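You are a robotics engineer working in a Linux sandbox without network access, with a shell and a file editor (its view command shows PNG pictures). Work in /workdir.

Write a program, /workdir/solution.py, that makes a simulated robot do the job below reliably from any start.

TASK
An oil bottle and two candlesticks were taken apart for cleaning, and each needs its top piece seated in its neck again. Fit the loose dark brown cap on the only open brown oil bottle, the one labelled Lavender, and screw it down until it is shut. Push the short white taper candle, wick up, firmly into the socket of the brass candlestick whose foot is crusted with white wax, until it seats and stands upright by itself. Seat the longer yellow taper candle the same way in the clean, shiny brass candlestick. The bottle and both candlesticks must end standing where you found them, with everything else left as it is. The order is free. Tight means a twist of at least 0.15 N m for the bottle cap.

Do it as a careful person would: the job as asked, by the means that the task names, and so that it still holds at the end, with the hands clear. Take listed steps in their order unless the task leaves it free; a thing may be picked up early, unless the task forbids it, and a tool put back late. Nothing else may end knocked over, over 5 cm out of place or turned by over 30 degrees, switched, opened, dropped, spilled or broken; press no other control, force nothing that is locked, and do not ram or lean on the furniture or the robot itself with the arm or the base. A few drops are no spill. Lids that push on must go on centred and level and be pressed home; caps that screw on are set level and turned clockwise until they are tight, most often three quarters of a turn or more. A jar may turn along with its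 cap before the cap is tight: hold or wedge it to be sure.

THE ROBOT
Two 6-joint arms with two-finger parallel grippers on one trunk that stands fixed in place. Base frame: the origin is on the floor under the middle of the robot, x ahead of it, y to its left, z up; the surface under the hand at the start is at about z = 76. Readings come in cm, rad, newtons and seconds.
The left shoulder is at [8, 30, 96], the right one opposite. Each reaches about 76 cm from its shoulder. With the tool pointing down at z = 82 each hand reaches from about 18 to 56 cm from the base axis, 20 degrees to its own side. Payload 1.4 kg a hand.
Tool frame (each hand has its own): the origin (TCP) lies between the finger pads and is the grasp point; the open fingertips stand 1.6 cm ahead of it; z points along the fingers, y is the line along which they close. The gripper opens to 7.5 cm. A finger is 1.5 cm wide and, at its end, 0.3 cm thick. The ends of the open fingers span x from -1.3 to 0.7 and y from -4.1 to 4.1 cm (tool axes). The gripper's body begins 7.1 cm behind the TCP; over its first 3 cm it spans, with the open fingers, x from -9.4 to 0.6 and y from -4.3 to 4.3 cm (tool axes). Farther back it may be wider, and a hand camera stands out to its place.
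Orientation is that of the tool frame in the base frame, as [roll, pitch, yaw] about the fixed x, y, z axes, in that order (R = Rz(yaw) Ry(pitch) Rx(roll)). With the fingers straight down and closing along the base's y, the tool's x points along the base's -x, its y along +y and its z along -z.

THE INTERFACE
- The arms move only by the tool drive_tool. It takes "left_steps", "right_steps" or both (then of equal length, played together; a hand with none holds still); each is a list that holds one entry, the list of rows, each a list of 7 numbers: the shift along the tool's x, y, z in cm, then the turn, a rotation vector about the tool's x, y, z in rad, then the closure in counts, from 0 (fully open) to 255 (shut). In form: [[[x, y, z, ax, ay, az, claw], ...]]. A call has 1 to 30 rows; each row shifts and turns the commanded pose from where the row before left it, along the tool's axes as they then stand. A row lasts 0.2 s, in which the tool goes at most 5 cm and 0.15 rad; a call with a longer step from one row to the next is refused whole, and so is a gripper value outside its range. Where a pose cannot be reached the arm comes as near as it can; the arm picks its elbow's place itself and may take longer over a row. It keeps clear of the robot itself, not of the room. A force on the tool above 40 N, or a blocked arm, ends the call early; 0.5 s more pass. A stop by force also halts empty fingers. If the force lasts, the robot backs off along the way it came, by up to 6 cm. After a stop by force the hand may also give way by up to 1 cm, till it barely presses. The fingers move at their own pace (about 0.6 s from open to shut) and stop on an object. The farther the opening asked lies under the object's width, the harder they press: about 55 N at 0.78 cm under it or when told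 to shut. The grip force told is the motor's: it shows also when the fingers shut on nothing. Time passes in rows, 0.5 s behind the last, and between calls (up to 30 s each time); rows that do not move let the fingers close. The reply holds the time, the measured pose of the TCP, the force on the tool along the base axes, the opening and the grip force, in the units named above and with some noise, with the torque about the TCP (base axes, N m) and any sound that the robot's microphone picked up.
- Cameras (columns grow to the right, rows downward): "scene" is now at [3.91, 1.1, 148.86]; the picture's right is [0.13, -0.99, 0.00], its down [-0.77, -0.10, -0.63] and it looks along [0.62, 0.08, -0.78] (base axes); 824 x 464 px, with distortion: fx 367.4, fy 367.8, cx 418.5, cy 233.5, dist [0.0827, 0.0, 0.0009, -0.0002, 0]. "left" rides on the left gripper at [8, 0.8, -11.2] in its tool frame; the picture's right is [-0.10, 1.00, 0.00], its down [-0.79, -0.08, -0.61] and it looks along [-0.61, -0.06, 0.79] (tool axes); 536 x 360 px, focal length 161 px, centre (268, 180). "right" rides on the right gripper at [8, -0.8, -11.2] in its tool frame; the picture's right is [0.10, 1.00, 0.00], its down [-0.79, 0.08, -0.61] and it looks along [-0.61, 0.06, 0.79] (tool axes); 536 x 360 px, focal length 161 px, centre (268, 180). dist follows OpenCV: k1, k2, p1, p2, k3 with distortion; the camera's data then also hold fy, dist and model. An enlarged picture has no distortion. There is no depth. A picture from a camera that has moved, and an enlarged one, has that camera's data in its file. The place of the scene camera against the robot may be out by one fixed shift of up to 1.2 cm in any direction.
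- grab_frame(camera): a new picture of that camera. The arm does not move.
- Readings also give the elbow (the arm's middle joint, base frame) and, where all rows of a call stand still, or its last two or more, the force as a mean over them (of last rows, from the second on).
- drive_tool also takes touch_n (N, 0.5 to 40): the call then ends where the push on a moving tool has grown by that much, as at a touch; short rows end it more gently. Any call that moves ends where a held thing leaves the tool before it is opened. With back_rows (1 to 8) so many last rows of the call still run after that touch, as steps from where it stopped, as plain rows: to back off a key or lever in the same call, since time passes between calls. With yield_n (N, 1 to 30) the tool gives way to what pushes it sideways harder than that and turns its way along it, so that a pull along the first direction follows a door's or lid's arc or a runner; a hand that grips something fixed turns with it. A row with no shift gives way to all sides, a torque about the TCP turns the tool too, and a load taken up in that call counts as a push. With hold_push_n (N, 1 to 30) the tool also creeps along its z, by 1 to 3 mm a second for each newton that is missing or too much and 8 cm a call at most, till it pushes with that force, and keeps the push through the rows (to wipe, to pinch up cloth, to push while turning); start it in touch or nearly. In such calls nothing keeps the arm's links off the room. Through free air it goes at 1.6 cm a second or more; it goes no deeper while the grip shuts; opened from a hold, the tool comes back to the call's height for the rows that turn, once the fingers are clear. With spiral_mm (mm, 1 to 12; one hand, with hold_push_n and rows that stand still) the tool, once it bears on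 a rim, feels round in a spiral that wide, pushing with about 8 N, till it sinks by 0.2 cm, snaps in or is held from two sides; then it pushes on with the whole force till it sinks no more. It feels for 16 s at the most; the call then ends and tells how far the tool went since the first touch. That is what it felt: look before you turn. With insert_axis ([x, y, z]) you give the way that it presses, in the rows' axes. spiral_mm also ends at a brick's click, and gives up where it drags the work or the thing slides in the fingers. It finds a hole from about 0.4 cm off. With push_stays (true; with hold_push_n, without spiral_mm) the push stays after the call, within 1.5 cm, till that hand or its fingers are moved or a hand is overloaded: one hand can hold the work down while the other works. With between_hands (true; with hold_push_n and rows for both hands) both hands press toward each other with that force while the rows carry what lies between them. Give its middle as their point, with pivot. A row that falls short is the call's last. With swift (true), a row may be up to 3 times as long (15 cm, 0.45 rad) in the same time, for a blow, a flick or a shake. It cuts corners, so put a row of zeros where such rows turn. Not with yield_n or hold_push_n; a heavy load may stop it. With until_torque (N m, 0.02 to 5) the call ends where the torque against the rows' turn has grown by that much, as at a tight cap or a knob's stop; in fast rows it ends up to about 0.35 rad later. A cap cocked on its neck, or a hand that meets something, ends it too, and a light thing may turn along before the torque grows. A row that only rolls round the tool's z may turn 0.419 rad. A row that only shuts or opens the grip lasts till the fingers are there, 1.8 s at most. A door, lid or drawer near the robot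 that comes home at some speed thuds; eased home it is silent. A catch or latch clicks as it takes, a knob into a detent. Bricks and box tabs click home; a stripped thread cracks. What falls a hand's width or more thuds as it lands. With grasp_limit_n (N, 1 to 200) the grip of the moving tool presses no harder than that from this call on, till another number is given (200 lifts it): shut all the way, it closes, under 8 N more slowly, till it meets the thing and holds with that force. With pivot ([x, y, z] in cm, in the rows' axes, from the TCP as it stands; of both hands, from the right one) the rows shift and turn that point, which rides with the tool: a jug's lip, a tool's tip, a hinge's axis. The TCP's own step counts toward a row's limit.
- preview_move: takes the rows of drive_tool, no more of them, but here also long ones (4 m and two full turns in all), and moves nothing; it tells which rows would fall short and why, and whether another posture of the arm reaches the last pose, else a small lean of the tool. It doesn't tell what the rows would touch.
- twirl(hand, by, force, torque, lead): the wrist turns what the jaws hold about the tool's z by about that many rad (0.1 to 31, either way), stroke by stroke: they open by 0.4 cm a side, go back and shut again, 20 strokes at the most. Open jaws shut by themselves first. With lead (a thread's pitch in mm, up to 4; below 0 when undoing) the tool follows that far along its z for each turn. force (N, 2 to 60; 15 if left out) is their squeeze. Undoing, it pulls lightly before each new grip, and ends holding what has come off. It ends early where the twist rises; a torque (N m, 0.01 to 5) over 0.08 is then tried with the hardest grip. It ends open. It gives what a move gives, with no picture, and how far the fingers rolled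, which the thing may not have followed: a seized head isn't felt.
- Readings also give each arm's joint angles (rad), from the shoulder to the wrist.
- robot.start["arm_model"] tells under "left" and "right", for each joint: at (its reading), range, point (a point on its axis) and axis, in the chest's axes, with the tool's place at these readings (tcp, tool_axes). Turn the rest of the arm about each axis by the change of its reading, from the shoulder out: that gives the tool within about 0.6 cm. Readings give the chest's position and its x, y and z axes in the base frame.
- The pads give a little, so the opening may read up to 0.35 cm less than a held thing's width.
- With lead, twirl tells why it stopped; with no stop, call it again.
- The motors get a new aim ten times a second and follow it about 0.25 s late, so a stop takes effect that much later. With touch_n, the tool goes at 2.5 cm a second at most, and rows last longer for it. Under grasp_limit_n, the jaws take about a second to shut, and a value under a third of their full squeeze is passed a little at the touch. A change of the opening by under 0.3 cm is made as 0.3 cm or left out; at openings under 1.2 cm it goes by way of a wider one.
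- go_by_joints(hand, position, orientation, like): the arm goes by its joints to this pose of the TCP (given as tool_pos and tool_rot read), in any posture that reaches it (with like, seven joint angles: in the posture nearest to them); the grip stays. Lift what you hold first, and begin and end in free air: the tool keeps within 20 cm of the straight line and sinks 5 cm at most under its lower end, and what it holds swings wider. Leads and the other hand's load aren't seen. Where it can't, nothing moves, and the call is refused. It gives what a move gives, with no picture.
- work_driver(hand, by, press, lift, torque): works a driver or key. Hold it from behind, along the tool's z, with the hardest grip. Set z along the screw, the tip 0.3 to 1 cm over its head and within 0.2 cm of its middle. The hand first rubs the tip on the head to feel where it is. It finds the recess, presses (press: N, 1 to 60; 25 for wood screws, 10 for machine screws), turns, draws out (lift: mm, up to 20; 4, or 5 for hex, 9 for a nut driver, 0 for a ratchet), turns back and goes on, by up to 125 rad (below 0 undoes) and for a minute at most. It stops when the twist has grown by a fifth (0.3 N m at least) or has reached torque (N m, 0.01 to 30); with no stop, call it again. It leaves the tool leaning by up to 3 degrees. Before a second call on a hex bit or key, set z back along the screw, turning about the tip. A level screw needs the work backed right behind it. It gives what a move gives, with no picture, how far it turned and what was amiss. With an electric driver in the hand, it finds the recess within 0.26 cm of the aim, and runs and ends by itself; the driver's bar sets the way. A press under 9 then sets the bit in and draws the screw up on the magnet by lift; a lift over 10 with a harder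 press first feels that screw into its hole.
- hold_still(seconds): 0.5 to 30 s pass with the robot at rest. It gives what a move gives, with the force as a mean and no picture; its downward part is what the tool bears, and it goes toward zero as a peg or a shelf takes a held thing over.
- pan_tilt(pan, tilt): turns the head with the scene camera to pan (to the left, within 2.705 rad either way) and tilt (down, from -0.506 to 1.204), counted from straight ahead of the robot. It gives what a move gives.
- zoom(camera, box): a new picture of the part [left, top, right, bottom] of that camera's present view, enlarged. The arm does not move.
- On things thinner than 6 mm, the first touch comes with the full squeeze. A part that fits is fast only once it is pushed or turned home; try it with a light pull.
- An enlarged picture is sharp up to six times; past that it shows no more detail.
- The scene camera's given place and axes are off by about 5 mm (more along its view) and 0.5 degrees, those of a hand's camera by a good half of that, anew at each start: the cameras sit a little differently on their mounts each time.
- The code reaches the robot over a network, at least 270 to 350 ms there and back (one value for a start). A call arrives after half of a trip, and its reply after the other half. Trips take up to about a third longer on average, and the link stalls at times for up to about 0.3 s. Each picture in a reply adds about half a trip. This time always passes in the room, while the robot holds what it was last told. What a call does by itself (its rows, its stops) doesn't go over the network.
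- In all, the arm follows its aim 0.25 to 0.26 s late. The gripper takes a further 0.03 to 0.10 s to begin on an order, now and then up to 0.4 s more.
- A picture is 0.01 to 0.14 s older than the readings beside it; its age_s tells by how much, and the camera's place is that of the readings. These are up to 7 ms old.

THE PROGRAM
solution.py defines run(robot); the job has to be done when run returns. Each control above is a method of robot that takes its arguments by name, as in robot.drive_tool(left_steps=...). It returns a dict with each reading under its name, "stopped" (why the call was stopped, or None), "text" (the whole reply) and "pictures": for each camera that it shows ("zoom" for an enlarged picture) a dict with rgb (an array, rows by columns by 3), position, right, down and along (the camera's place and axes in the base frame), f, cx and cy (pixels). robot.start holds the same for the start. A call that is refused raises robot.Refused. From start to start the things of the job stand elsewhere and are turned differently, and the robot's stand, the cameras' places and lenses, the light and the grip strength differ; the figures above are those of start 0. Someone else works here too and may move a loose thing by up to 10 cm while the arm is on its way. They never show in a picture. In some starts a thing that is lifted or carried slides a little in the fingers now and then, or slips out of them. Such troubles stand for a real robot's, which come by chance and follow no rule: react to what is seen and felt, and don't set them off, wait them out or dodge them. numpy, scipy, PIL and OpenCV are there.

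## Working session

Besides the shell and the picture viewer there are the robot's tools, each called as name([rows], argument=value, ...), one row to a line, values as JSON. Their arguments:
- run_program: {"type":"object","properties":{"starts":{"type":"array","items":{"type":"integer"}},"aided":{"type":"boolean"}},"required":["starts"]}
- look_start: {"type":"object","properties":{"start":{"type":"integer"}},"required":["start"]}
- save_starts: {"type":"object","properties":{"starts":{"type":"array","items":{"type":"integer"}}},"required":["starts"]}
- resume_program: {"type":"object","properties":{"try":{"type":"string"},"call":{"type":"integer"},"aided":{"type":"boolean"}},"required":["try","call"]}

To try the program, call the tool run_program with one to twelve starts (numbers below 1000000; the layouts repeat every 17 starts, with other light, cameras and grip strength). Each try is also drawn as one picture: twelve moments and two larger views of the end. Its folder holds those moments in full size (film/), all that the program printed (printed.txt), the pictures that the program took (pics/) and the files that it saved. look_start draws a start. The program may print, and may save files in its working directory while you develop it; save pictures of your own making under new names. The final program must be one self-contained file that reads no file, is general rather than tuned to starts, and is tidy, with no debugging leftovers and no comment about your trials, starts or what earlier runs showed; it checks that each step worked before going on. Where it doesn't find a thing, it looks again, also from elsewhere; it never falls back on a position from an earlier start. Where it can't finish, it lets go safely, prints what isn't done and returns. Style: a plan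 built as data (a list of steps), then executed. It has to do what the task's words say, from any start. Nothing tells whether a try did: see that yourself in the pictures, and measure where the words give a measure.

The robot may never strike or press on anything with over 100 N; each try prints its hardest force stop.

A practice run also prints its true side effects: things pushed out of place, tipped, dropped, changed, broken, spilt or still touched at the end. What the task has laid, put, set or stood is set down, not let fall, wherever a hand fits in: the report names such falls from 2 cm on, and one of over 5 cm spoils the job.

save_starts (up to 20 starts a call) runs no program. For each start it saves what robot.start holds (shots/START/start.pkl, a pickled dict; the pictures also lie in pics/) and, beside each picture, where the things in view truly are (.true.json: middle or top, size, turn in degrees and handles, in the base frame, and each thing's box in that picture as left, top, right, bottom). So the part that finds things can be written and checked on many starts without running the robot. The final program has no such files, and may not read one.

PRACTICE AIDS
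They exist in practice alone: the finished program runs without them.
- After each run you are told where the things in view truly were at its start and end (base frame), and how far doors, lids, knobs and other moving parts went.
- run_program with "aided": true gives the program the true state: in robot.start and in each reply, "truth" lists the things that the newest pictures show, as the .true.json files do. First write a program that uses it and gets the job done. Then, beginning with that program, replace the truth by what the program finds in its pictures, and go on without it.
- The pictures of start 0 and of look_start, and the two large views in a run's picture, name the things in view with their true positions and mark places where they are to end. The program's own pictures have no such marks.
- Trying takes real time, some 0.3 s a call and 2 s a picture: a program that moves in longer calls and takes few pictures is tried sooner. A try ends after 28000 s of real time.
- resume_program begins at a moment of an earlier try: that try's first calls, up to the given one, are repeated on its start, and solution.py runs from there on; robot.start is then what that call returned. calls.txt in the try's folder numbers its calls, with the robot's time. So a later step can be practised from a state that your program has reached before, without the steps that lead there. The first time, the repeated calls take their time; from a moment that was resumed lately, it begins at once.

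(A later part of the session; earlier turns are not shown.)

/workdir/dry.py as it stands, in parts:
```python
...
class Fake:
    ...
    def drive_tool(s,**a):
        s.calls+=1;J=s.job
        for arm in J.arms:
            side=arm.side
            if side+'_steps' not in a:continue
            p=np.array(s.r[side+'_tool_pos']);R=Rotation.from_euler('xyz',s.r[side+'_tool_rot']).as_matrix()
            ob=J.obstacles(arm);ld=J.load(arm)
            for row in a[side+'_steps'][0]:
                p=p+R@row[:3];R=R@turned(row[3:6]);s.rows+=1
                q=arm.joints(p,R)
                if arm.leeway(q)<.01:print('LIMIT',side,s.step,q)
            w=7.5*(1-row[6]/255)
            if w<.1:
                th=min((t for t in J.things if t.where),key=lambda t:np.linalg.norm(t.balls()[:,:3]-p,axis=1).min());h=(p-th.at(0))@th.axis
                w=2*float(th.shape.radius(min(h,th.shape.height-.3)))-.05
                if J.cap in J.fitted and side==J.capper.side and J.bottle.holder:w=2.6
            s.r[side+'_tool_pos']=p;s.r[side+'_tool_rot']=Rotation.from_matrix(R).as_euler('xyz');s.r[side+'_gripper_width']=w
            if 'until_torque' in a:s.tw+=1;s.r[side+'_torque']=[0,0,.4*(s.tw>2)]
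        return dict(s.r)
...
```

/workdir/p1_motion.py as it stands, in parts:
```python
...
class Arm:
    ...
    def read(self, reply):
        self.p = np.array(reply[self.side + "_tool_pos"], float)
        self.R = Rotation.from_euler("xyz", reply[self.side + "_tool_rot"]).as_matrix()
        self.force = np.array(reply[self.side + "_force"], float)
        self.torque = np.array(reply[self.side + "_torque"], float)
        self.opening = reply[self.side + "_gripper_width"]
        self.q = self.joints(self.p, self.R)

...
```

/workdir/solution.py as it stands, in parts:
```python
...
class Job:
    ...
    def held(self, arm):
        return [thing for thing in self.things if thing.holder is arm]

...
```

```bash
    def let_go(self, arm, opening, back=6.0):
        """Opens the fingers and draws the hand back along them."""
        for thing in self.held(arm):
            thing.pass_to(None)
        arm.fingers(opening)
        arm.line(arm.p - back * arm.R[:, 2], arm.R, speed=6)

    def set_down(self, thing, foot, axis, R, look=None):
        """Lowers a held thing until the table bears it, and lets go."""
        arm = thing.holder
        self.travel(arm, *placing(thing, 0, foot + 2.5 * UP, axis, R), speed=10)
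        self.still_held(thing)
        if look:
            look()
        for depth in (0.4, 0.8, 1.2):
            arm.line(*placing(thing, 0, foot - depth * UP, axis, R), speed=3, free=False)
            if arm.p[2] - arm.aim()[0][2] > 0.25:
                break
        self.let_go(arm, arm.opening + 2.8)

    # ------------------------------------------------------------ finding

    def need(self, *things):
        """Makes sure of where these things are, and of what else may have been moved."""
        if self.unsure.isdisjoint(things):
            return
        self.park(*self.arms)
        self.eyes.turn_head(0, 0.98)
        for thing in self.things:
            if thing.where and thing in self.unsure:
                with suppress(Trouble):
                    self.eyes.look(None, thing, ON_TABLE)
                    self.unsure.remove(thing)
        for arm in self.lookouts():
            if self.unsure:
                self.search(arm)
            if self.unsure.isdisjoint(things):
                self.park(*self.arms)
                return
        missing = " and the ".join(thing.name for thing in things if thing in self.unsure)
        raise Trouble(f"the {missing} could not be found")

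    def lookouts(self):
        """Aims one camera after another at the table: the head's, then each free hand's."""
        yield None
        for pan, tilt in ((0.3, 0.9), (-0.3, 1.1)):
            self.eyes.turn_head(pan, tilt)
            yield None
        for arm in self.arms:
            if not self.held(arm):
                self.travel(arm, np.array([42, 18 * arm.sign, TABLE + 27]),
                            attitude(rad(-15) * arm.sign, rad(85)))
                yield arm
                self.park(arm)

    def search(self, arm):
        """Searches all the table with one camera for the things whose place is not sure."""
        overview, found = self.eyes.overview(arm), {}
        if {self.waxy, self.shiny} & self.unsure:
            sticks = self.eyes.search(arm, overview, CANDLESTICK, False, 2)
            for stick, waxy in ((self.waxy, True), (self.shiny, False)):
                alike = [seen for seen in sticks if is_waxy(*seen) == waxy]
                found[stick] = alike if len(alike) == 1 else []
        for thing in (self.bottle, self.cap, self.white, self.yellow):
            if thing in self.unsure:
                found[thing] = self.eyes.search(arm, overview, thing.shape,
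                                                thing in (self.white, self.yellow))
        for thing, seen in found.items():
            if seen and thing in self.unsure:
                thing.place(*seen[0][:2])
                self.unsure.remove(thing)
                self.table_reaches = min(self.table_reaches, thing.at(0)[0],
                                         thing.at(thing.shape.height)[0])

    # ------------------------------------------------------------ fitting one thing to another

    def hook(self, piece, base, lean, moves, parts):
        """Works a held piece onto or into the base's mouth; tells how deep it has gone.

        The piece comes leaning, so that its low edge catches first and centres it as it slides;
        then it is set straight. moves: (forward, up, share of the lean, rows) for its foot.
        """
        arm, spin = piece.holder, piece.holder.aim()[1]
        across = spin[:, 1]

        def pose(forward, up, share):
            ahead = unit(np.cross(across, base.axis))
            foot = base.at(base.shape.height) + forward * ahead + up * base.axis
            return placing(piece, 0, foot, turned(share * lean * across) @ base.axis, spin)

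        start = np.array(moves[0][:3], float)
        arm.line(*pose(start[0], 2.5, 1))
        for in_hand, of_base in ((doubt(0.6, 6), doubt(1.2, 3)), (doubt(0.3, 3), doubt(0.3, 3))):
            self.still_held(piece)
            picture = self.eyes.picture(arm, [base.at(base.shape.height - 5), piece.at(2.5)], 1.8)
            self.eyes.find(picture, piece, in_hand, part=parts[0])
            self.eyes.find(picture, base, of_base, [piece], parts[1])
            arm.line(*pose(*start), speed=3)
        arm.settle(0.15, 2)
        paths = []
        for *end, rows in moves[1:]:
            paths.append([arm.joints(*pose(*key)) for key in np.linspace(start, end, rows + 1)[1:]])
            start = end
        for path in paths:
            arm.follow(path, free=False)
        self.still_held(piece)
        return (base.at(base.shape.height) - piece.at(0)) @ base.axis

    # ------------------------------------------------------------ the bottle

    def lift_bottle(self):
        bottle, cap = self.bottle, self.cap
        self.need(bottle, cap)
        arm = self.capper = min(self.arms, key=lambda arm: max(
            np.linalg.norm(bottle.at(0) - arm.base), np.linalg.norm(cap.at(0) - arm.base) + 12))
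        self.keeper = self.other(arm)
        R = self.upright_grip(arm, bottle, NECK_GRIP, 65, 5.5)
        self.pick_up(arm, bottle, lambda: (bottle.at(NECK_GRIP), swung(UP, bottle.axis) @ R),
                     5.5, 40, 1.85)

    def over_bottle(self, R):
        """That attitude, turned to the heading at which the two hands clear each other."""
        return turned((rad(-27) * self.capper.sign - heading_of(R[:, 1]) + np.pi / 2) * UP) @ R

    def hand_over(self):
        bottle, arm, keeper = self.bottle, self.capper, self.keeper
        meeting = np.array([35.4, 16.4 * arm.sign, TABLE + 12.5])
        self.travel(arm, *placing(bottle, BODY_GRIP, meeting, UP, self.over_bottle(bottle.home[2])),
                    speed=10)
        self.still_held(bottle)
        # The two arms' readings disagree a little, so the keeper goes by its own sight.
        seen, R = copy(bottle), attitude(rad(60) * arm.sign, rad(3))
        self.close_in(keeper, seen, lambda: (seen.at(BODY_GRIP) - 0.5 * R[:, 2],
                                             swung(UP, seen.axis) @ R), 7.5, 7, 1.8)
        self.shut_on(keeper, bottle, 200, 3.3)
        bottle.pass_to(keeper)
        self.keeping = keeper.aim()
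        self.let_go(arm, 4.5)

    def hold_aside(self):
        """Takes the bottle out of the way to the cap's place, as upright as it is."""
        sign = self.capper.sign
        self.travel(self.keeper, np.array([38, -20 * sign, TABLE + 21]),
                    turned(rad(-40) * sign * UP) @ self.keeping[1], speed=10)
        self.still_held(self.bottle)

    def lift_cap(self):
        cap, arm = self.cap, self.capper
        self.hold_aside()
        self.need(cap)
        R = self.upright_grip(arm, cap, CAP_GRIP, 75, 5)
        self.pick_up(arm, cap, lambda: (cap.at(CAP_GRIP), swung(UP, cap.axis) @ R), 5, 25, 2.6)

    def fit_cap(self):
        cap, bottle, arm = self.cap, self.bottle, self.capper
        R, above = self.over_bottle(arm.R), self.keeping[0] + 9.5 * UP
        self.travel(arm, *placing(cap, 0, above + [-1, 7 * arm.sign, 0], UP, R))
        self.travel(self.keeper, *self.keeping, speed=10)
        self.still_held(bottle)
        self.travel(arm, *placing(cap, 0, bottle.at(BOTTLE.height + 3.5), UP, R), speed=8)
        moves = [(-0.5, 0.9, 1, 0), (-0.5, -0.3, 1, 4), (0.7, -0.4, 1, 5), (0.7, -0.8, -0.2, 7),
                 (0, -1.5, 0, 6)]
        for _ in range(6):
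            if (self.hook(cap, bottle, rad(-14), moves, (CAP, BOTTLE_TOP)) > 0.6
                    and self.cap_height(arm) < CAP_LOOSE + 0.6):
                cap.pass_to(self.keeper)
                self.fitted.add(cap)
                return
            arm.line(arm.p + 3 * bottle.axis, speed=4)
        raise Trouble("the cap does not go onto the neck")

    def cap_height(self, arm):
        """Looks at the capped bottle and tells how high the cap's rim is above its foot."""
        cap, bottle = self.cap, self.bottle
        picture = self.eyes.picture(arm, [bottle.at(3), bottle.at(9.3)], 2.2)
        self.eyes.find(picture, cap, doubt(0.6, 4))
        bottle.place(bottle.at(0) + np.cross(bottle.axis, np.cross(cap.at(0) - bottle.at(0),
                                                                   bottle.axis)), bottle.axis)
        self.eyes.find(picture, bottle, doubt(0.5, 3), [cap], BOTTLE_TOP)
        return (cap.at(0) - bottle.at(0)) @ bottle.axis

    def around_cap(self, heading, press=0.0):
        """The capper's joints for a grip on the cap from this side, pressing down that far."""
        axis = self.bottle.axis
        return self.capper.joints(self.cap.at(CAP_GRIP) - press * axis,
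                                  swung(UP, axis) @ attitude(heading, rad(76)))

    def arc(self, end, press=0.0):
        """The capper's way around the cap, from its present heading to another."""
        start = wrapped(heading_of(self.capper.aim()[1][:, 1]) - np.pi / 2)
        return [self.around_cap(heading, press)
                for heading in np.linspace(start, end, int(abs(end - start) / 0.14) + 2)]

    def screw_cap(self):
        cap, bottle, arm = self.cap, self.bottle, self.capper
        first = rad(70) if arm.sign > 0 else rad(118)
        if arm.opening > 3:
            R = self.over_bottle(attitude(0, rad(76)))
            self.close_in(arm, cap, lambda: (cap.at(CAP_GRIP), swung(UP, bottle.axis) @ R), 4.4, 4)
        arm.fingers(4.4)
        for _ in range(8):
            arm.follow(self.arc(first))
            self.cap_height(arm)
            arm.line(*arm.pose(self.around_cap(first)), speed=3)
            self.shut_on(arm, cap, 20, 2.6)
            arm.follow([self.around_cap(first, press) for press in (0.3, 0.5)], free=False)
            arm.twist(self.arc(first - rad(188), 0.5), TIGHT)
            twist = arm.torque @ bottle.axis
            arm.fingers(4.4)
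            if twist > 0.8 * TIGHT and self.cap_height(arm) < CAP_SHUT + 0.2:
                self.tight = True
                arm.follow(self.arc(rad(-27) * arm.sign))
                arm.line(arm.p - 4 * arm.R[:, 2])
                return
        raise Trouble("the cap does not get tight")

    def take_back(self):
        bottle, cap, arm, keeper = self.bottle, self.cap, self.capper, self.keeper
        self.park(arm) if np.linalg.norm(keeper.p - self.keeping[0]) > 3 else None
        self.travel(keeper, *self.keeping, speed=10)
        R = self.over_bottle(bottle.home[2])
        thing, height, width = (cap, CAP_GRIP - 0.4, 2.6) if cap in self.fitted else (
            bottle, NECK_GRIP, 1.85)
        self.close_in(arm, thing, lambda: (thing.at(height), swung(UP, bottle.axis) @ R), 5.5, 4)
        if cap in self.fitted and self.cap_height(arm) > CAP_LOOSE - 0.15:
            raise Trouble("the cap is too loose to carry the bottle by")
        self.shut_on(arm, thing, 200, width)
        for thing in self.held(keeper):
            thing.pass_to(arm)
        self.let_go(keeper, 7.5, back=8)
        self.park(keeper)

    def put_back(self):
        bottle, arm = self.bottle, self.capper
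        self.set_down(bottle, *bottle.home, look=partial(self.cap_height, arm)
                      if self.cap in self.fitted else None)

    def check_bottle(self):
        bottle, cap = self.bottle, self.cap
        self.park(*self.arms)
        self.eyes.turn_head(0, 0.98)
        picture = self.eyes.picture(None, [bottle.at(0), bottle.at(9)], 4)
        self.eyes.find(picture, bottle, ON_TABLE, part=BOTTLE.part(0, 6.3))
        cap.place(bottle.at(CAP_SHUT), UP)
        self.eyes.find(picture, cap, doubt(0.2, 2))
        self.checked.add(bottle)

    # ------------------------------------------------------------ the candles

    def arm_for(self, candle, stick):
        self.need(candle, stick)
        return candle.holder or min(self.arms, key=lambda arm: sum(
            np.linalg.norm(thing.middle - arm.base) for thing in (candle, stick)))

    @staticmethod
    def raising_grip(foot, axis):
        """The grip on a lying candle from which the wrist can stand it wick up."""
        return foot + CANDLE_GRIP * axis + 0.75 * UP, attitude(heading_of(axis), rad(110))

    def lies_ready(self, candle, stick):
        if candle.holder or candle in self.fitted:
            return True
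        arm = self.arm_for(candle, stick)
        return self.grip_cost(arm, *self.raising_grip(candle.at(0), candle.axis), 5,
                              self.obstacles(arm, but=candle)) < 6

    def best_lie(self, arm, candle):
        """A grip on the candle and a free place where it can be laid ready for raising."""
        obstacles, half = self.obstacles(arm, but=candle), candle.shape.height / 2
        wick = heading_of(candle.axis)
        grips = [((90 - pitch) / 10 + abs(along) + self.grip_cost(
                      arm, candle.at(half + along) + 0.75 * UP,
                      attitude(wick + flip, rad(pitch)), 4.5, obstacles), along, flip, rad(pitch))
                 for pitch in (90, 80, 70, 60, 50) for flip in (0, np.pi) for along in (0, -2, 2)]
        places = []
        for x, y, heading in product((4, 7, 10), (0, -5, 5, -10, 10), (85, -85, 70, -70, 100, -100)):
            middle = np.array([self.table_reaches + x, candle.middle[1] + y, candle.middle[2]])
            axis = level(rad(heading))
            body = np.array([np.r_[middle + h * axis, 1.1] for h in np.linspace(-half, half, 9)])
            cost = self.grip_cost(arm, *self.raising_grip(middle - half * axis, axis), 5, obstacles)
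            cost += 3 * max(0, 3.5 - gap(body, obstacles)) + abs(x - 7) / 6 + abs(y) / 5
            places.append((cost + abs(abs(heading) - 85) / 30, middle, axis))
        options = []
        for (cost, along, flip, pitch), (more, middle, axis) in product(
                sorted(grips)[:8], sorted(places, key=lambda place: place[0])[:16]):
            p, R = middle + along * axis + 0.75 * UP, attitude(heading_of(axis) + flip, pitch)
            options.append((cost + more + self.grip_cost(arm, p, R, 4.5, obstacles),
                            along, flip, pitch, middle, axis, R))
        cost, *best = min(options, key=lambda option: option[0])
        if cost > 50:
            raise Trouble(f"there is no way to turn the {candle.name}")
        return best

    def turn_candle(self, candle, stick):
        arm, half = self.arm_for(candle, stick), candle.shape.height / 2
        along, flip, pitch, middle, axis, R = self.best_lie(arm, candle)
        self.pick_up(arm, candle, lambda: (candle.at(half + along) + 0.75 * UP,
                                           attitude(heading_of(candle.axis) + flip, pitch)),
                     4.5, 200, 1.95)
        foot, lay, _ = candle.home
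        self.set_down(candle, at_height(middle, (foot + half * lay)[2]) - half * axis, axis, R)

    def lift_candle(self, candle, stick):
        self.pick_up(self.arm_for(candle, stick), candle,
                     lambda: self.raising_grip(candle.at(0), candle.axis), 5, 200, 1.95)

    def seat_candle(self, candle, stick):
        arm = candle.holder
        heading = heading_of(stick.at(0) - arm.base)
        above = stick.at(CANDLESTICK.height + 3.5) - 4 * level(heading)
        self.travel(arm, *placing(candle, 0, above, UP, attitude(heading, rad(20))), speed=12)
        moves = [(-0.4, 0.9, 1, 0), (-0.4, -0.45, 1, 5), (0.3, -0.55, 1, 4), (0.25, -0.9, 0, 6),
                 (0, -1.3, 0, 3)]
        for _ in range(4):
            if self.hook(candle, stick, rad(12), moves,
                         (candle.shape.part(0, 3.3, painted=False), CANDLESTICK)) > 0.7:
                break
            arm.line(arm.p + 2 * UP, speed=4)
        else:
            raise Trouble(f"the {candle.name} does not go into its socket")
        arm.line(*placing(candle, 0, stick.at(SOCKET_FLOOR - 0.2), stick.axis), speed=2, free=False)
        arm.press(-10 * stick.axis, candle.at(0))
        self.fitted.add(candle)
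        self.let_go(arm, 5.5, back=7)

    def check_candle(self, candle, stick):
        self.park(*self.arms)
        self.eyes.turn_head(0, 0.98)
        picture = self.eyes.picture(None, [stick.at(5), candle.at(candle.shape.height)], 4)
        self.eyes.find(picture, stick, ON_TABLE, [candle])
        candle.place(stick.at(SOCKET_FLOOR), UP)
        self.eyes.find(picture, candle, np.r_[0.1, 0.1, 0.8, 0.05, 0.05, 0.05], [stick],
                       candle.shape.part(2.4, 13))
        if (candle.at(0) - stick.at(SOCKET_FLOOR))[2] > 0.8 or candle.axis[2] < np.cos(rad(10)):
            raise Trouble(f"the {candle.name} does not stand in its socket")
        self.checked.add(candle)

    # ------------------------------------------------------------ the plan

    def plan(self):
        """The job's parts: their steps, and the steps that leave things safe if they fail."""
        bottle, cap, fitted, checked = self.bottle, self.cap, self.fitted, self.checked
        put_back = [
            Step("take the bottle back", self.take_back, lambda: bottle.holder is not self.keeper
                 or not bottle.holder),
            Step("put it back", self.put_back, lambda: not bottle.holder)]
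        parts = [Part("capping the oil bottle", [
            Step("lift the bottle", self.lift_bottle, lambda: bottle.holder or self.tight),
            Step("hand it over", self.hand_over,
                 lambda: bottle.holder is self.keeper or self.tight),
            Step("lift the cap", self.lift_cap, lambda: cap.holder or cap in fitted),
            Step("fit the cap", self.fit_cap, lambda: cap in fitted),
            Step("screw it tight", self.screw_cap, lambda: self.tight),
            *put_back,
            Step("check it", self.check_bottle, lambda: bottle in checked)], put_back)]
        for candle, stick in ((self.white, self.waxy), (self.yellow, self.shiny)):
            parts.append(Part(f"seating the {candle.name}", [
                Step("lay it ready", partial(self.turn_candle, candle, stick),
                     partial(self.lies_ready, candle, stick)),
                Step("lift it", partial(self.lift_candle, candle, stick),
                     lambda candle=candle: candle.holder or candle in fitted),
                Step("seat it", partial(self.seat_candle, candle, stick),
                     lambda candle=candle: candle in fitted),
                Step("check it", partial(self.check_candle, candle, stick),
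                     lambda candle=candle: candle in checked)], []))
        return parts

    def free_hands(self):
        """Lays down or lets go of all but the bottle, and doubts every loose thing's place."""
        for arm in self.arms:
            if arm.opening < 1:
                for thing in self.held(arm):
                    thing.holder = thing.where = None
                    self.fitted.discard(thing)
            if not self.held(arm) and np.linalg.norm(arm.p - self.parking(arm)[0]) > 3 and (
                    arm.p[2] < TABLE + 12 or arm.opening < 7):
                with suppress(Trouble):
                    self.let_go(arm, max(arm.opening, 5.5))
        for piece in (self.cap, self.white, self.yellow):
            if piece.holder and piece not in self.fitted:
                piece.holder.line(piece.holder.p + 3 * UP)
                if piece is self.cap:
                    self.hold_aside()
                self.set_down(piece, *piece.home)
        self.unsure = {thing for thing in self.things
                       if not thing.holder and thing not in self.fitted}

    def carry_out(self, name, steps):
        """Takes the steps that are not done yet, starting over with free hands after trouble."""
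        for _ in range(RETRIES):
            try:
                self.free_hands()
                for step in steps:
                    if not step.done():
                        print(f"{name}: {step.what}")
                        step.action()
                return True
            except Trouble as trouble:
                print(f"{name}: {trouble}")
        return False


def run(robot):
    job, undone = Job(robot), []
    for part in job.plan():
        if not job.carry_out(part.name, part.steps):
            undone.append(part.name)
            job.carry_out(part.name, part.retreat)
    job.carry_out("clearing the hands", [Step("park", partial(job.park, *job.arms), lambda: False)])
    print("Not done: " + ", ".join(undone) if undone else "All done.")
EOF
sed -i 's/^from copy import copy/from contextlib import suppress\nfrom copy import copy/' p1_motion.py
cat > log.py <<'EOF'


# ======== development logging (not part of the final program)
import pickle,time,traceback,json,sys,io
np.set_printoptions(precision=2,suppress=True,linewidth=190)
DEV=json.load(open('/workdir/dev.json'))
TRUE={'oil bottle':'lavender oil bottle','cap':'bottle cap','white candle':'white taper candle','yellow candle':'yellow taper candle','waxy candlestick':'waxy candlestick','shiny candlestick':'brass candlestick'}
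G=dict(n=0,truth={},pic=0,recs=[],job=None,quiet=False)
def say(*a):
    if not G['quiet']:print(*a)
_call=Body.call
def call(self,control,**a):
    G['n']+=1;r=_call(self,control,**a);G['pic']+=len(r.get('pictures',{}))
    for t in r.get('truth',[]):
        if 'centre' in t and (t['name']!='bottle cap' or t['centre'][0]<76):G['truth'][t['name']]=t
    ex=[l for l in r['text'].split('\n') if l and not l.startswith(('left','right','chest','head','time'))] if control=='drive_tool' else []
    if r.get('stopped') or ex:print('   !',G['n'],r.get('stopped'),[e for e in ex if not e.startswith('stop')])
    return r
Body.call=call
def tr(name):
    t=G['truth'].get(TRUE[name]);return '' if not t else '%s y%d t%d'%(t['centre'],t['yaw'],t['tilt'])
_loc=Picture.locate
def locate(self,shape,foot,axis,d,others=()):
    s,f,a=_loc(self,shape,foot,axis,d,others)
    th=[x for x in G['job'].things if x.shape.h is shape.h or np.array_equal(x.shape.h,shape.h)];th=min(th,key=lambda x:np.linalg.norm(x.at(0)-foot) if x.where else 99)
    m=f+a*shape.height/2;T=G['truth'].get(TRUE[th.name])
    say('   %s%d %-13s %.2f mid %s moved %s lean %s turned %.1f | %s'%('$' if self.eye[2]>135 else '#',G['n'],th.name[:13],s,m,m-foot-axis*shape.height/2,np.degrees(a[:2]).round(1) if a[2]>.7 else np.degrees([heading_of(a),a[2]]).round(1),np.degrees(np.linalg.norm(np.cross(a,axis))),tr(th.name)))
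    G['recs'].append(dict(n=G['n'],name=th.name,step=G.get('step'),eye=self.eye,f=self.f,along=self.axes[:,2],foot=foot,axis=axis,doubt=d,shape=dict(shape.__dict__),others=[(o.name,o.at(0),o.axis) for o in others],out=(s,f,a),true=T))
    return s,f,a
Picture.locate=locate
def wrap(cls,name,post):
    f=getattr(cls,name)
    def g(self,*a,**k):
        r=f(self,*a,**k);post(self,r,*a,**k);return r
    setattr(cls,name,g)
def pair(A):
    J=G['job'];return ('cap','oil bottle') if J.bottle.holder else ('white candle','waxy candlestick') if A.sign>0 else ('yellow candle','shiny candlestick')
wrap(Arm,'fingers',lambda A,r,o,force=200:o==0 and say('   grip',A.side,A.p,r))
wrap(Arm,'twist',lambda A,r,*a:say('   twist',A.p,'torque',A.torque,'heading',round(np.degrees(wrapped(heading_of(A.R[:,1])-np.pi/2))),A.opening,tr('cap'),tr('oil bottle')))
wrap(Arm,'press',lambda A,r,*a:say('   pressed',A.p,*map(tr,pair(A))))
wrap(Arm,'follow',lambda A,r,path,free=True:free or say('   ~contact',A.side,A.p,'off',A.p-A.aim()[0],*map(tr,pair(A))))
wrap(Job,'cap_height',lambda J,r,arm:say('   cap height %.2f'%r))
wrap(Job,'hook',lambda J,r,piece,*a:say('   hook depth %.2f'%r,*map(tr,pair(piece.holder))))
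class Pk(pickle.Pickler):
    def persistent_id(s,o):
        if o is G['robot']:return 'robot'
        if isinstance(o,type) and globals().get(o.__name__) is o and o.__module__==Job.__module__:return o.__name__
        for k in ('BOTTLE','CAP','CANDLESTICK'):
            if o is globals()[k]:return k
class Un(pickle.Unpickler):
    def persistent_load(s,k):return G['robot'] if k=='robot' else globals()[k]
def dump():
    J=G['job'];rep=J.body.reply;J.body.reply={'time_s':rep['time_s']}
    with open('state_%d.pkl'%G['n'],'wb') as f:Pk(f).dump((J.__dict__,G['n'],G['truth']))
    J.body.reply=rep
for nm in 'lift_bottle hand_over lift_cap fit_cap screw_cap take_back put_back check_bottle turn_candle lift_candle seat_candle check_candle search'.split():
    def mk(nm,f):
        def g(self,*a):
            G['step']=nm;print('--',nm,'call',G['n'],'t',self.body.reply['time_s'])
            if nm!='search':dump()
            try:return f(self,*a)
            except Trouble as e:
                if DEV.get('stop'):print('TROUBLE',e);dump();raise KeyboardInterrupt
                raise
        return g
    setattr(Job,nm,mk(nm,getattr(Job,nm)))
_init=Job.__init__
def init(self,robot):
    G['job']=self
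    if DEV.get('resume'):
        d,G['n'],G['truth']=Un(open('/workdir/runs/%s/state_%d.pkl'%tuple(DEV['resume']),'rb')).load();self.__dict__.update(d)
        fh=self.free_hands
        def skip():del self.free_hands
        self.free_hands=skip
    else:_init(self,robot)
Job.__init__=init
_plan=Job.plan
Job.plan=lambda J:[p for k,p in enumerate(_plan(J)) if k in DEV.get('parts',[0,1,2])]
_run=run
def run(robot):
    G['robot']=robot
    try:
        if DEV.get('exp'):exec(open('/workdir/'+DEV['exp']).read(),globals());experiment(Job(robot))
        else:_run(robot)
    except KeyboardInterrupt:pass
    except Exception:traceback.print_exc(file=sys.stdout)
    pickle.dump(G['recs'],open('recs.pkl','wb'));print('calls',G['n'],'pics',G['pic']);print(' '*2000)
EOF
cat > show.sh <<'EOF'
#!/bin/bash
# show.sh run [from-pattern] [lines] [exclude regex]: log without head-camera lines
grep -vE '^(capping|seating|clearing).*: (lift|hand|fit|screw|take|put|lay|seat|check|park)' /workdir/runs/$1/printed.txt | grep -vE "${4:-^   [\$~]}" | sed -n "/${2:-.}/,\$p" | cut -c1-175 | grep -v '^ *$' | head -${3:-70}
EOF
echo '{"stop":true}' > dev.json; ./build.sh
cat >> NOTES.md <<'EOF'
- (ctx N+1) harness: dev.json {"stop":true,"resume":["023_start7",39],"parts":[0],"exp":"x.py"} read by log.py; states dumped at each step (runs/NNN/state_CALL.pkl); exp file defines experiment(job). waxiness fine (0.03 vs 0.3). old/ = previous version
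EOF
python3 - <<'EOF'
s=open('/workdir/dry.py').read()
s=s.replace('''    def survey():
        for arm in J.arms:
            if not J.load(arm):J.park(arm)
    J.survey=survey
''','''    def survey():J.park(*J.arms)
    J.need=lambda *a:None
    J.check_bottle=lambda:(survey(),J.checked.add(J.bottle));J.check_candle=lambda c,s:(survey(),J.checked.add(c))
''').replace('for name,steps in J.plan()','for name,steps,_ in J.plan()').replace("if J.cap in J.fitted and side==J.capper.side and J.bottle not in J.fitted","if J.cap in J.fitted and side==J.capper.side and J.bottle.holder")
s=s.replace("Eyes.find=lambda *a:None","Eyes.find=lambda *a,**k:None")
open('/workdir/dry.py','w').write(s)
EOF
python3 dry.py
```

```text
0  calls 23 rows 197 1.3s ['capping the oil bottle/fit the cap: the oil bottle has slipped from the fingers']
1  calls 23 rows 207 1.3s ['capping the oil bottle/fit the cap: the oil bottle has slipped from the fingers']
2  calls 23 rows 207 1.3s ['capping the oil bottle/fit the cap: the oil bottle has slipped from the fingers']
3  calls 23 rows 204 1.6s ['capping the oil bottle/fit the cap: the oil bottle has slipped from the fingers']
4  calls 23 rows 208 1.2s ['capping the oil bottle/fit the cap: the oil bottle has slipped from the fingers']
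5  calls 23 rows 211 1.0s ['capping the oil bottle/fit the cap: the oil bottle has slipped from the fingers']
6  calls 23 rows 208 0.8s ['capping the oil bottle/fit the cap: the oil bottle has slipped from the fingers']
7  calls 23 rows 218 1.1s ['capping the oil bottle/fit the cap: the oil bottle has slipped from the fingers']
8  calls 23 rows 212 1.1s ['capping the oil bottle/fit the cap: the oil bottle has slipped from the fingers']
9  calls 24 rows 218 1.2s ['capping the oil bottle/fit the cap: the oil bottle has slipped from the fingers']
10  calls 23 rows 216 1.5s ['capping the oil bottle/fit the cap: the oil bottle has slipped from the fingers']
11  calls 23 rows 208 1.3s ['capping the oil bottle/fit the cap: the oil bottle has slipped from the fingers']
12  calls 23 rows 201 1.1s ['capping the oil bottle/fit the cap: the oil bottle has slipped from the fingers']
13  calls 23 rows 204 1.2s ['capping the oil bottle/fit the cap: the oil bottle has slipped from the fingers']
14  calls 23 rows 212 0.9s ['capping the oil bottle/fit the cap: the oil bottle has slipped from the fingers']
15  calls 23 rows 217 0.8s ['capping the oil bottle/fit the cap: the oil bottle has slipped from the fingers']
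16  calls 23 rows 205 0.7s ['capping the oil bottle/fit the cap: the oil bottle has slipped from the fingers']
```

```bash
cd /workdir && python3 - <<'EOF'
s=open('/workdir/dry.py').read()
s=s.replace("            if w<.1:\n","            if w<.1 and J.held(arm):w=arm.opening\n            elif w<.1:\n")
open('/workdir/dry.py','w').write(s)
EOF
python3 dry.py | cut -c1-200
```

```text
0  calls 127 rows 982 3.3s ok
1  calls 127 rows 1016 3.3s ok
2  calls 127 rows 1004 4.1s ok
3  calls 128 rows 993 3.3s ok
4  calls 128 rows 1001 3.4s ok
5  calls 127 rows 1008 3.2s ok
6  calls 127 rows 1003 4.7s ok
7  calls 127 rows 1031 3.0s ok
8  calls 128 rows 1008 4.4s ok
9  calls 130 rows 1024 3.9s ok
10  calls 127 rows 1016 4.8s ok
11  calls 127 rows 1002 3.6s ok
12  calls 127 rows 994 3.4s ok
13  calls 127 rows 996 3.1s ok
14  calls 127 rows 1013 2.8s ok
15  calls 127 rows 1024 3.0s ok
16  calls 127 rows 1002 3.1s ok
```

run_program(starts=[7,0], aided=true)

```text
start 7: the program ran to its end; ended at 122 s after 57 calls; force stops 0; side effects: lavender oil was pushed out of place; lavender oil is still touched; picture: runs/023_start7/film.png
truly, at the start (base frame, cm): lavender oil bottle middle [60.1, 8.3, 80.0], turned -8.0 degrees; white taper candle middle [50.7, 30.0, 77.0], turned -90.0 degrees; waxy candlestick socket top [66.0, 22.0, 89.6], turned -89.0 degrees; yellow taper candle middle [48.5, -21.0, 77.0], turned -90.0 degrees; brass candlestick socket top [66.0, -13.0, 89.6], turned -97.0 degrees; bottle cap middle [49.0, 13.0, 77.1], turned -90.0 degrees; waxy candlestick middle [66.0, 22.0, 83.9], turned -90.0 degrees; brass candlestick middle [66.0, -13.0, 83.9], turned -90.0 degrees; trust card middle [72.0, -37.6, 76.9], its own corners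 [[64.8, -32.9, 76.8], [65.0, -42.5, 76.8], [79.2, -42.3, 76.9], [79.0, -32.6, 76.9]], 100% lying open; shelter card middle [71.4, 46.1, 76.2], its own corners [[64.0, 50.5, 76.1], [64.6, 40.8, 76.1], [78.8, 41.7, 76.1], [78.2, 51.4, 76.1]], 100% lying open; purple stone middle [72.5, 46.0, 77.0], turned 145.0 degrees; marbled listen card middle [72.5, -51.5, 76.1], its own corners [[64.9, -47.4, 76.0], [65.9, -57.1, 76.0], [80.1, -55.6, 76.0], [79.1, -45.9, 76.0]], 100% lying open; marbled begin card middle [71.4, 0.9, 76.1], its own corners [[65.5, 7.1, 76.0], [63.4, -2.4, 76.0], [77.3, -5.4, 76.0], [79.3, 4.1, 76.1]], 100% lying open
truly, at the end (base frame, cm): lavender oil bottle middle [35.1, 17.0, 90.5], turned -14.0 degrees; white taper candle middle [50.7, 30.0, 77.0], turned -90.0 degrees; waxy candlestick socket top [66.0, 22.0, 89.6], turned -89.0 degrees; yellow taper candle middle [48.5, -21.0, 77.0], turned -90.0 degrees; brass candlestick socket top [66.0, -13.0, 89.6], turned -97.0 degrees; bottle cap middle [35.2, 16.9, 94.4], turned -97.0 degrees; waxy candlestick middle [66.0, 22.0, 83.9], turned -90.0 degrees; marbled begin card middle [71.4, 0.9, 76.1], its own corners [[65.5, 7.1, 76.0], [63.4, -2.4, 76.0], [77.3, -5.4, 76.0], [79.3, 4.1, 76.1]], 100% lying open; marbled breathe card middle [74.4, 2.3, 76.0], its own corners [[66.7, 6.1, 76.0], [68.1, -3.5, 76.0], [82.1, -1.5, 76.0], [80.7, 8.1, 76.0]], 100% lying open; brass candlestick middle [66.0, -13.0, 83.9], turned -90.0 degrees
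] moved [-0.1   0.09 -0.05] lean [1.5 1.3] turned 0.4 | [35.1, 17.0, 90.5] y-14 t2
   cap height 6.91
capping the oil bottle: screw it tight
-- screw_cap call 54 t 115.6
   #57 cap           0.79 mid [35.72 17.15 94.3 ] moved [ 0.47  0.69 -0.34] lean [ 0.6 -1. ] turned 2.9 | [35.2, 16.9, 94.4] y-97 t2
   #57 oil bottle    0.28 mid [35.66 17.17 90.38] moved [ 0.01  0.06 -0.21] lean [1.4 1.6] turned 0.3 | [35.1, 17.0, 90.5] y-14 t2
TROUBLE the oil bottle is not seen where it was
calls 57 pics 18

start 0: the program ran to its end; ended at 273 s after 121 calls; force stops 0; side effects: lavender oil was pushed out of place; lavender oil is still touched; picture: runs/023_start0/film.png
truly, at the start (base frame, cm): lavender oil bottle middle [42.3, 12.9, 80.0], turned 140.0 degrees; white taper candle middle [40.7, 35.0, 77.0], turned -90.0 degrees; waxy candlestick socket top [56.0, 27.0, 89.6], turned -89.0 degrees; yellow taper candle middle [38.5, -16.0, 77.0], turned -90.0 degrees; brass candlestick socket top [56.0, -8.0, 89.6], turned -97.0 degrees; bottle cap middle [39.0, 18.0, 77.1], turned -90.0 degrees; waxy candlestick middle [56.0, 27.0, 83.9], turned -90.0 degrees; trust card middle [62.0, -32.6, 76.9], its own corners [[54.8, -27.9, 76.8], [55.0, -37.5, 76.8], [69.2, -37.3, 76.9], [69.0, -27.6, 76.9]], 100% lying open; moss card middle [62.0, -32.5, 76.8], its own corners [[54.8, -27.8, 76.8], [55.0, -37.5, 76.8], [69.2, -37.2, 76.8], [69.0, -27.5, 76.8]], 100% lying open; frost card middle [62.0, -32.5, 76.3], its own corners [[54.8, -27.7, 76.2], [55.0, -37.4, 76.2], [69.2, -37.2, 76.2], [69.0, -27.5, 76.2]], 100% lying open; brass candlestick middle [56.0, -8.0, 83.9], turned -90.0 degrees; marbled listen card middle [62.5, -46.5, 76.1],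 its own corners [[54.9, -42.4, 76.0], [55.9, -52.1, 76.0], [70.1, -50.6, 76.0], [69.1, -40.9, 76.0]], 100% lying open; shelter card middle [61.4, 51.1, 76.2], its own corners [[54.0, 55.5, 76.1], [54.6, 45.8, 76.1], [68.8, 46.7, 76.1], [68.2, 56.4, 76.1]], 100% lying open; purple stone middle [62.5, 51.0, 77.0], turned 145.0 degrees; marbled begin card middle [61.4, 5.9, 76.1], its own corners [[55.5, 12.1, 76.0], [53.4, 2.6, 76.0], [67.3, -0.4, 76.0], [69.3, 9.1, 76.1]], 100% lying open; marbled breathe card middle [64.4, 7.3, 76.0], its own corners [[56.7, 11.1, 76.0], [58.1, 1.5, 76.0], [72.1, 3.5, 76.0], [70.7, 13.1, 76.0]], 100% lying open
truly, at the end (base frame, cm): lavender oil bottle middle [31.9, 17.4, 85.6], turned 143.0 degrees; white taper candle middle [40.7, 35.0, 77.0], turned -90.0 degrees; waxy candlestick socket top [56.0, 27.0, 89.6], turned -89.0 degrees; yellow taper candle middle [38.5, -16.0, 77.0], turned -90.0 degrees; brass candlestick socket top [56.0, -8.0, 89.6], turned -97.0 degrees; bottle cap middle [32.2, 18.1, 89.1], turned 180.0 degrees; waxy candlestick middle [56.0, 27.0, 83.9], turned -90.0 degrees; marbled begin card middle [61.4, 5.9, 76.1], its own corners [[55.5, 12.1, 76.0], [53.4, 2.6, 76.0], [67.3, -0.4, 76.0], [69.3, 9.1, 76.1]], 100% lying open; brass candlestick middle [56.0, -8.0, 83.9], turned -90.0 degrees; marbled breathe card middle [64.4, 7.3, 76.0], its own corners [[56.7, 11.1, 76.0], [58.1, 1.5, 76.0], [72.1, 3.5, 76.0], [70.7, 13.1, 76.0]], 100% lying open; hive card middle [74.6, 18.1, 76.8], its own corners [[66.4, 20.7, 77.1], [69.2, 11.5, 76.3], [82.8, 15.6, 76.4], [80.0, 24.8, 77.1]], 100% lying open; summit card middle [75.9, 17.3, 76.6], its own corners [[69.9, 23.5, 77.2], [72.3, 9.5, 76.1], [81.9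, 11.2, 76.1], [79.4, 25.2, 77.1]], 100% lying open
truly, parts that move: lighter trigger slides from 0 (shut) to 9 (open) mm: -0 at the start, -0 to -0 on the way, -0 at the end
 17.4, 85.7] y143 t12
   cap height 6.41
   grip left [32.46 18.64 89.96] 2.62
   ~contact left [32.46 18.57 89.91] off [-0.1  -0.16  0.47] [32.2, 18.1, 89.1] y178 t12 [31.9, 17.4, 85.7] y143 t12
   ! 120 stopped in row 4 (left hand): the torque grew by the amount asked; the commanded pose is now the measured one []
   twist [32.45 18.52 89.96] torque [-0.01 -0.08 -0.03] heading 67 2.62 [32.1, 18.1, 89.1] y180 t12 [31.9, 17.4, 85.6] y143 t12
TROUBLE the cap does not get tight
calls 121 pics 27
```

```bash
cd /workdir && ./show.sh 023_start7 fit_cap 20; ./show.sh 023_start0 fit_cap 80 | cut -c1-170
```

```text
-- fit_cap call 39 t 87.4
   #44 cap           0.66 mid [34.12 16.84 98.39] moved [-0.12 -0.29  0.04] lean [-11.2   4.4] turned 2.9 | [33.9, 17.4, 98.4] y-97 t14
   #44 oil bottle    0.61 mid [35.02 16.36 90.9 ] moved [ 0.07 -0.38  0.04] lean [1.6 0.9] turned 1.1 | [35.0, 17.0, 90.7] y-14 t2
   #46 cap           0.64 mid [34.5  16.82 96.88] moved [0.06 0.04 0.02] lean [-10.3   6.9] turned 0.2 | [34.2, 17.4, 96.9] y-98 t15
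   #46 oil bottle    0.72 mid [34.98 16.42 90.85] moved [-0.04  0.05 -0.05] lean [1.7 1. ] turned 0.2 | [35.0, 17.0, 90.7] y-14 t2
   hook depth 1.20 [35.2, 16.9, 94.7] y-96 t4 [35.1, 16.9, 90.5] y-14 t2
   #54 cap           0.66 mid [35.27 16.43 94.64] moved [-0.1   0.03  0.07] lean [0.7 1.9] turned 0.6 | [35.2, 16.9, 94.7] y-96 t4
   #54 oil bottle    0.66 mid [35.07 16.42 90.63] moved [-0.1   0.09 -0.05] lean [1.5 1.3] turned 0.4 | [35.1, 17.0, 90.5] y-14 t2
   cap height 6.91
-- screw_cap call 54 t 115.6
   #57 cap           0.79 mid [35.72 17.15 94.3 ] moved [ 0.47  0.69 -0.34] lean [ 0.6 -1. ] turned 2.9 | [35.2, 16.9, 94.4] y-97 t2
   #57 oil bottle    0.28 mid [35.66 17.17 90.38] moved [ 0.01  0.06 -0.21] lean [1.4 1.6] turned 0.3 | [35.1, 17.0, 90.5] y-14 t2
TROUBLE the oil bottle is not seen where it was
calls 57 pics 18
-- fit_cap call 39 t 87.3
   #44 cap           0.57 mid [34.28 16.96 97.87] moved [-0.15 -0.04  0.14] lean [-12.1   8. ] turned 0.8 | [33.8, 17.2, 97.7] y-100 t14
   #44 oil bottle    0.52 mid [35.23 16.31 90.17] moved [ 0.23 -0.11  0.01] lean [1.2 1.5] turned 0.4 | [34.9, 16.6, 90.0] y137 t1
   #46 cap           0.51 mid [34.58 16.94 95.87] moved [-0.03  0.02 -0.15] lean [-10.6   7.8] turned 0.5 | [34.1, 17.2, 95.7] y-100 t13
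   #46 oil bottle    0.62 mid [35.26 16.36 90.13] moved [ 0.03  0.03 -0.04] lean [1.3 1.9] turned 0.4 | [34.9, 16.6, 90.0] y137 t1
   hook depth 0.19 [35.2, 16.6, 94.3] y-99 t2 [35.1, 16.4, 89.2] y136 t2
   #56 cap           0.58 mid [34.87 16.92 97.56] moved [0.08 0.03 0.18] lean [-11.1   9.2] turned 0.6 | [34.3, 17.2, 97.4] y-100 t14
   #56 oil bottle    0.54 mid [35.43 16.18 89.8 ] moved [ 0.02 -0.07  0.01] lean [1.8 2.4] turned 0.2 | [35.1, 16.5, 89.7] y136 t1
   #58 cap           0.55 mid [34.95 16.82 95.8 ] moved [-0.07 -0.04  0.02] lean [-10.6   8.9] turned 0.3 | [34.5, 17.2, 95.6] y-99 t13
   #58 oil bottle    0.64 mid [35.4  16.13 89.78] moved [-0.04 -0.07 -0.03] lean [1.5 2.3] turned 0.3 | [35.1, 16.5, 89.7] y136 t1
   hook depth 1.20 [35.1, 16.6, 93.5] y-99 t2 [35.1, 16.5, 89.6] y136 t2
   #64 cap           0.58 mid [35.68 16.33 93.43] moved [ 0.13  0.02 -0.16] lean [-0.1  1.7] turned 1.5 | [35.1, 16.6, 93.5] y-99 t2
   #64 oil bottle    0.53 mid [35.53 16.24 89.61] moved [-0.09  0.06 -0.08] lean [0.9 2.4] turned 0.4 | [35.1, 16.5, 89.6] y136 t2
   cap height 6.72
-- screw_cap call 64 t 133.6
   #67 cap           0.67 mid [35.44 17.23 93.41] moved [-0.21  0.87 -0.05] lean [-0.2  1. ] turned 0.7 | [35.1, 16.6, 93.5] y-99 t2
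   #67 oil bottle    0.40 mid [35.36 17.04 89.48] moved [-0.04 -0.05 -0.12] lean [1.1 2.2] turned 0.3 | [35.1, 16.5, 89.6] y136 t2
   cap height 6.83
   grip left [35.46 17.27 94.31] 2.62
   twist [34.68 16.83 93.72] torque [ 0.06 -0.01  0.1 ] heading -118 2.62 [34.9, 16.8, 92.9] y72 t3 [34.8, 16.7, 89.2] y137 t3
   #74 cap           0.62 mid [35.26 17.46 93.25] moved [-0.01  0.1  -0.16] lean [0.2 1.1] turned 0.4 | [34.8, 16.8, 93.3] y72 t2
   #74 oil bottle    0.42 mid [35.17 17.3  89.47] moved [-0.03 -0.04 -0.01] lean [1.3 1.8] turned 0.3 | [34.9, 16.7, 89.6] y137 t2
   cap height 6.69
   grip left [35.25 17.44 94.28] 2.59
   twist [34.64 16.85 93.54] torque [-0.02 -0.1   0.09] heading -119 2.58 [34.9, 16.9, 92.6] y-117 t4 [34.8, 16.7, 89.0] y137 t4
   #81 cap           0.68 mid [35.28 17.52 93.04] moved [ 0.02  0.02 -0.17] lean [1.  1.4] turned 0.7 | [34.9, 16.9, 93.1] y-117 t2
   #81 oil bottle    0.42 mid [35.15 17.33 89.48] moved [-0.04 -0.09  0.06] lean [1.7 1.5] turned 0.3 | [34.8, 16.8, 89.5] y136 t2
   cap height 6.47
   grip left [35.28 17.6  94.  ] 2.62
   ! 85 stopped in row 20 (left hand): the held thing left the tool; the commanded pose is now the measured one []
   twist [34.87 15.45 93.62] torque [-0.08  0.04 -0.02] heading -74 0.0 [34.4, 17.4, 91.9] y173 t7 [34.2, 17.0, 88.4] y138 t7
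   #88 cap           0.65 mid [34.81 17.97 91.76] moved [-0.03  0.23 -0.01] lean [2.7 5.3] turned 1.6 | [34.4, 17.4, 91.9] y173 t7
   #88 oil bottle    0.54 mid [34.58 17.59 88.29] moved [-0.06 -0.11  0.09] lean [3.2 3.8] turned 0.3 | [34.2, 17.0, 88.4] y138 t7
   cap height 6.39
   grip left [34.93 18.28 92.72] 2.58
   ! 92 stopped in row 9 (left hand): the held thing left the tool; the commanded pose is now the measured one []
   twist [35.86 17.96 92.19] torque [ 0.03 -0.11  0.  ] heading 10 0.0 [33.8, 17.6, 91.3] y174 t7 [33.7, 17.2, 87.8] y139 t7
   #95 cap           0.64 mid [34.12 18.15 90.78] moved [-0.08 -0.11 -0.42] lean [2.8 6.6] turned 0.4 | [33.7, 17.6, 90.9] y174 t8
   #95 oil bottle    0.49 mid [33.86 17.67 87.42] moved [-0.08 -0.19 -0.33] lean [3.4 4.6] turned 0.3 | [33.6, 17.1, 87.4] y139 t8
   cap height 6.30
   grip left [34.13 18.24 91.77] 2.58
   ! 99 stopped in row 11 (left hand): the held thing left the tool; the commanded pose is now the measured one []
   twist [35.47 17.6  91.29] torque [-0.01 -0.07  0.02] heading -4 0.0 [33.0, 17.8, 90.0] y175 t10 [32.8, 17.3, 86.5] y141 t10
   #102 cap           0.60 mid [33.39 18.38 89.79] moved [-0.02  0.    0.02] lean [3.4 8.7] turned 0.3 | [33.0, 17.8, 89.9] y175 t10
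   #102 oil bottle    0.55 mid [33.08 17.85 86.34] moved [-0.06 -0.1  -0.06] lean [4.4 6.3] turned 0.3 | [32.8, 17.2, 86.5] y141 t10
   cap height 6.40
   grip left [33.4  18.41 91.01] 2.6
   ! 106 stopped in row 10 (left hand): the held thing left the tool; the commanded pose is now the measured one []
   twist [34.73 18.06 90.18] torque [ 0.   -0.07 -0.03] heading 2 0.0 [32.5, 17.9, 89.1] y177 t12 [32.2, 17.3, 85.7] y142 t12
   #109 cap           0.61 mid [32.82 18.47 88.99] moved [ 0.04 -0.07  0.03] lean [4.6 9.8] turned 0.9 | [32.5, 17.9, 89.1] y177 t12
   #109 oil bottle    0.56 mid [32.5  17.84 85.55] moved [-0.02 -0.1   0.03] lean [4.7 7.9] turned 0.2 | [32.2, 17.3, 85.7] y142 t12
   cap height 6.41
   grip left [32.9  18.56 90.18] 2.59
   ! 113 stopped in row 10 (left hand): the held thing left the tool; the commanded pose is now the measured one []
   twist [34.63 18.14 90.09] torque [-0.03 -0.09 -0.02] heading 4 0.0 [32.2, 18.0, 89.1] y178 t12 [32.0, 17.4, 85.7] y143 t12
   #116 cap           0.58 mid [32.56 18.61 88.95] moved [ 0.04  0.   -0.02] lean [4.7 9.7] turned 0.5 | [32.2, 18.0, 89.1] y178 t12
   #116 oil bottle    0.57 mid [32.3  17.91 85.52] moved [ 0.01 -0.17  0.01] lean [3.5 9.3] turned 1.4 | [32.0, 17.4, 85.7] y143 t12
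   cap height 6.41
   grip left [32.46 18.64 89.96] 2.62
   ! 120 stopped in row 4 (left hand): the torque grew by the amount asked; the commanded pose is now the measured one []
   twist [32.45 18.52 89.96] torque [-0.01 -0.08 -0.03] heading 67 2.62 [32.1, 18.1, 89.1] y180 t12 [31.9, 17.4, 85.6] y143 t12
TROUBLE the cap does not get tight
calls 121 pics 27
```

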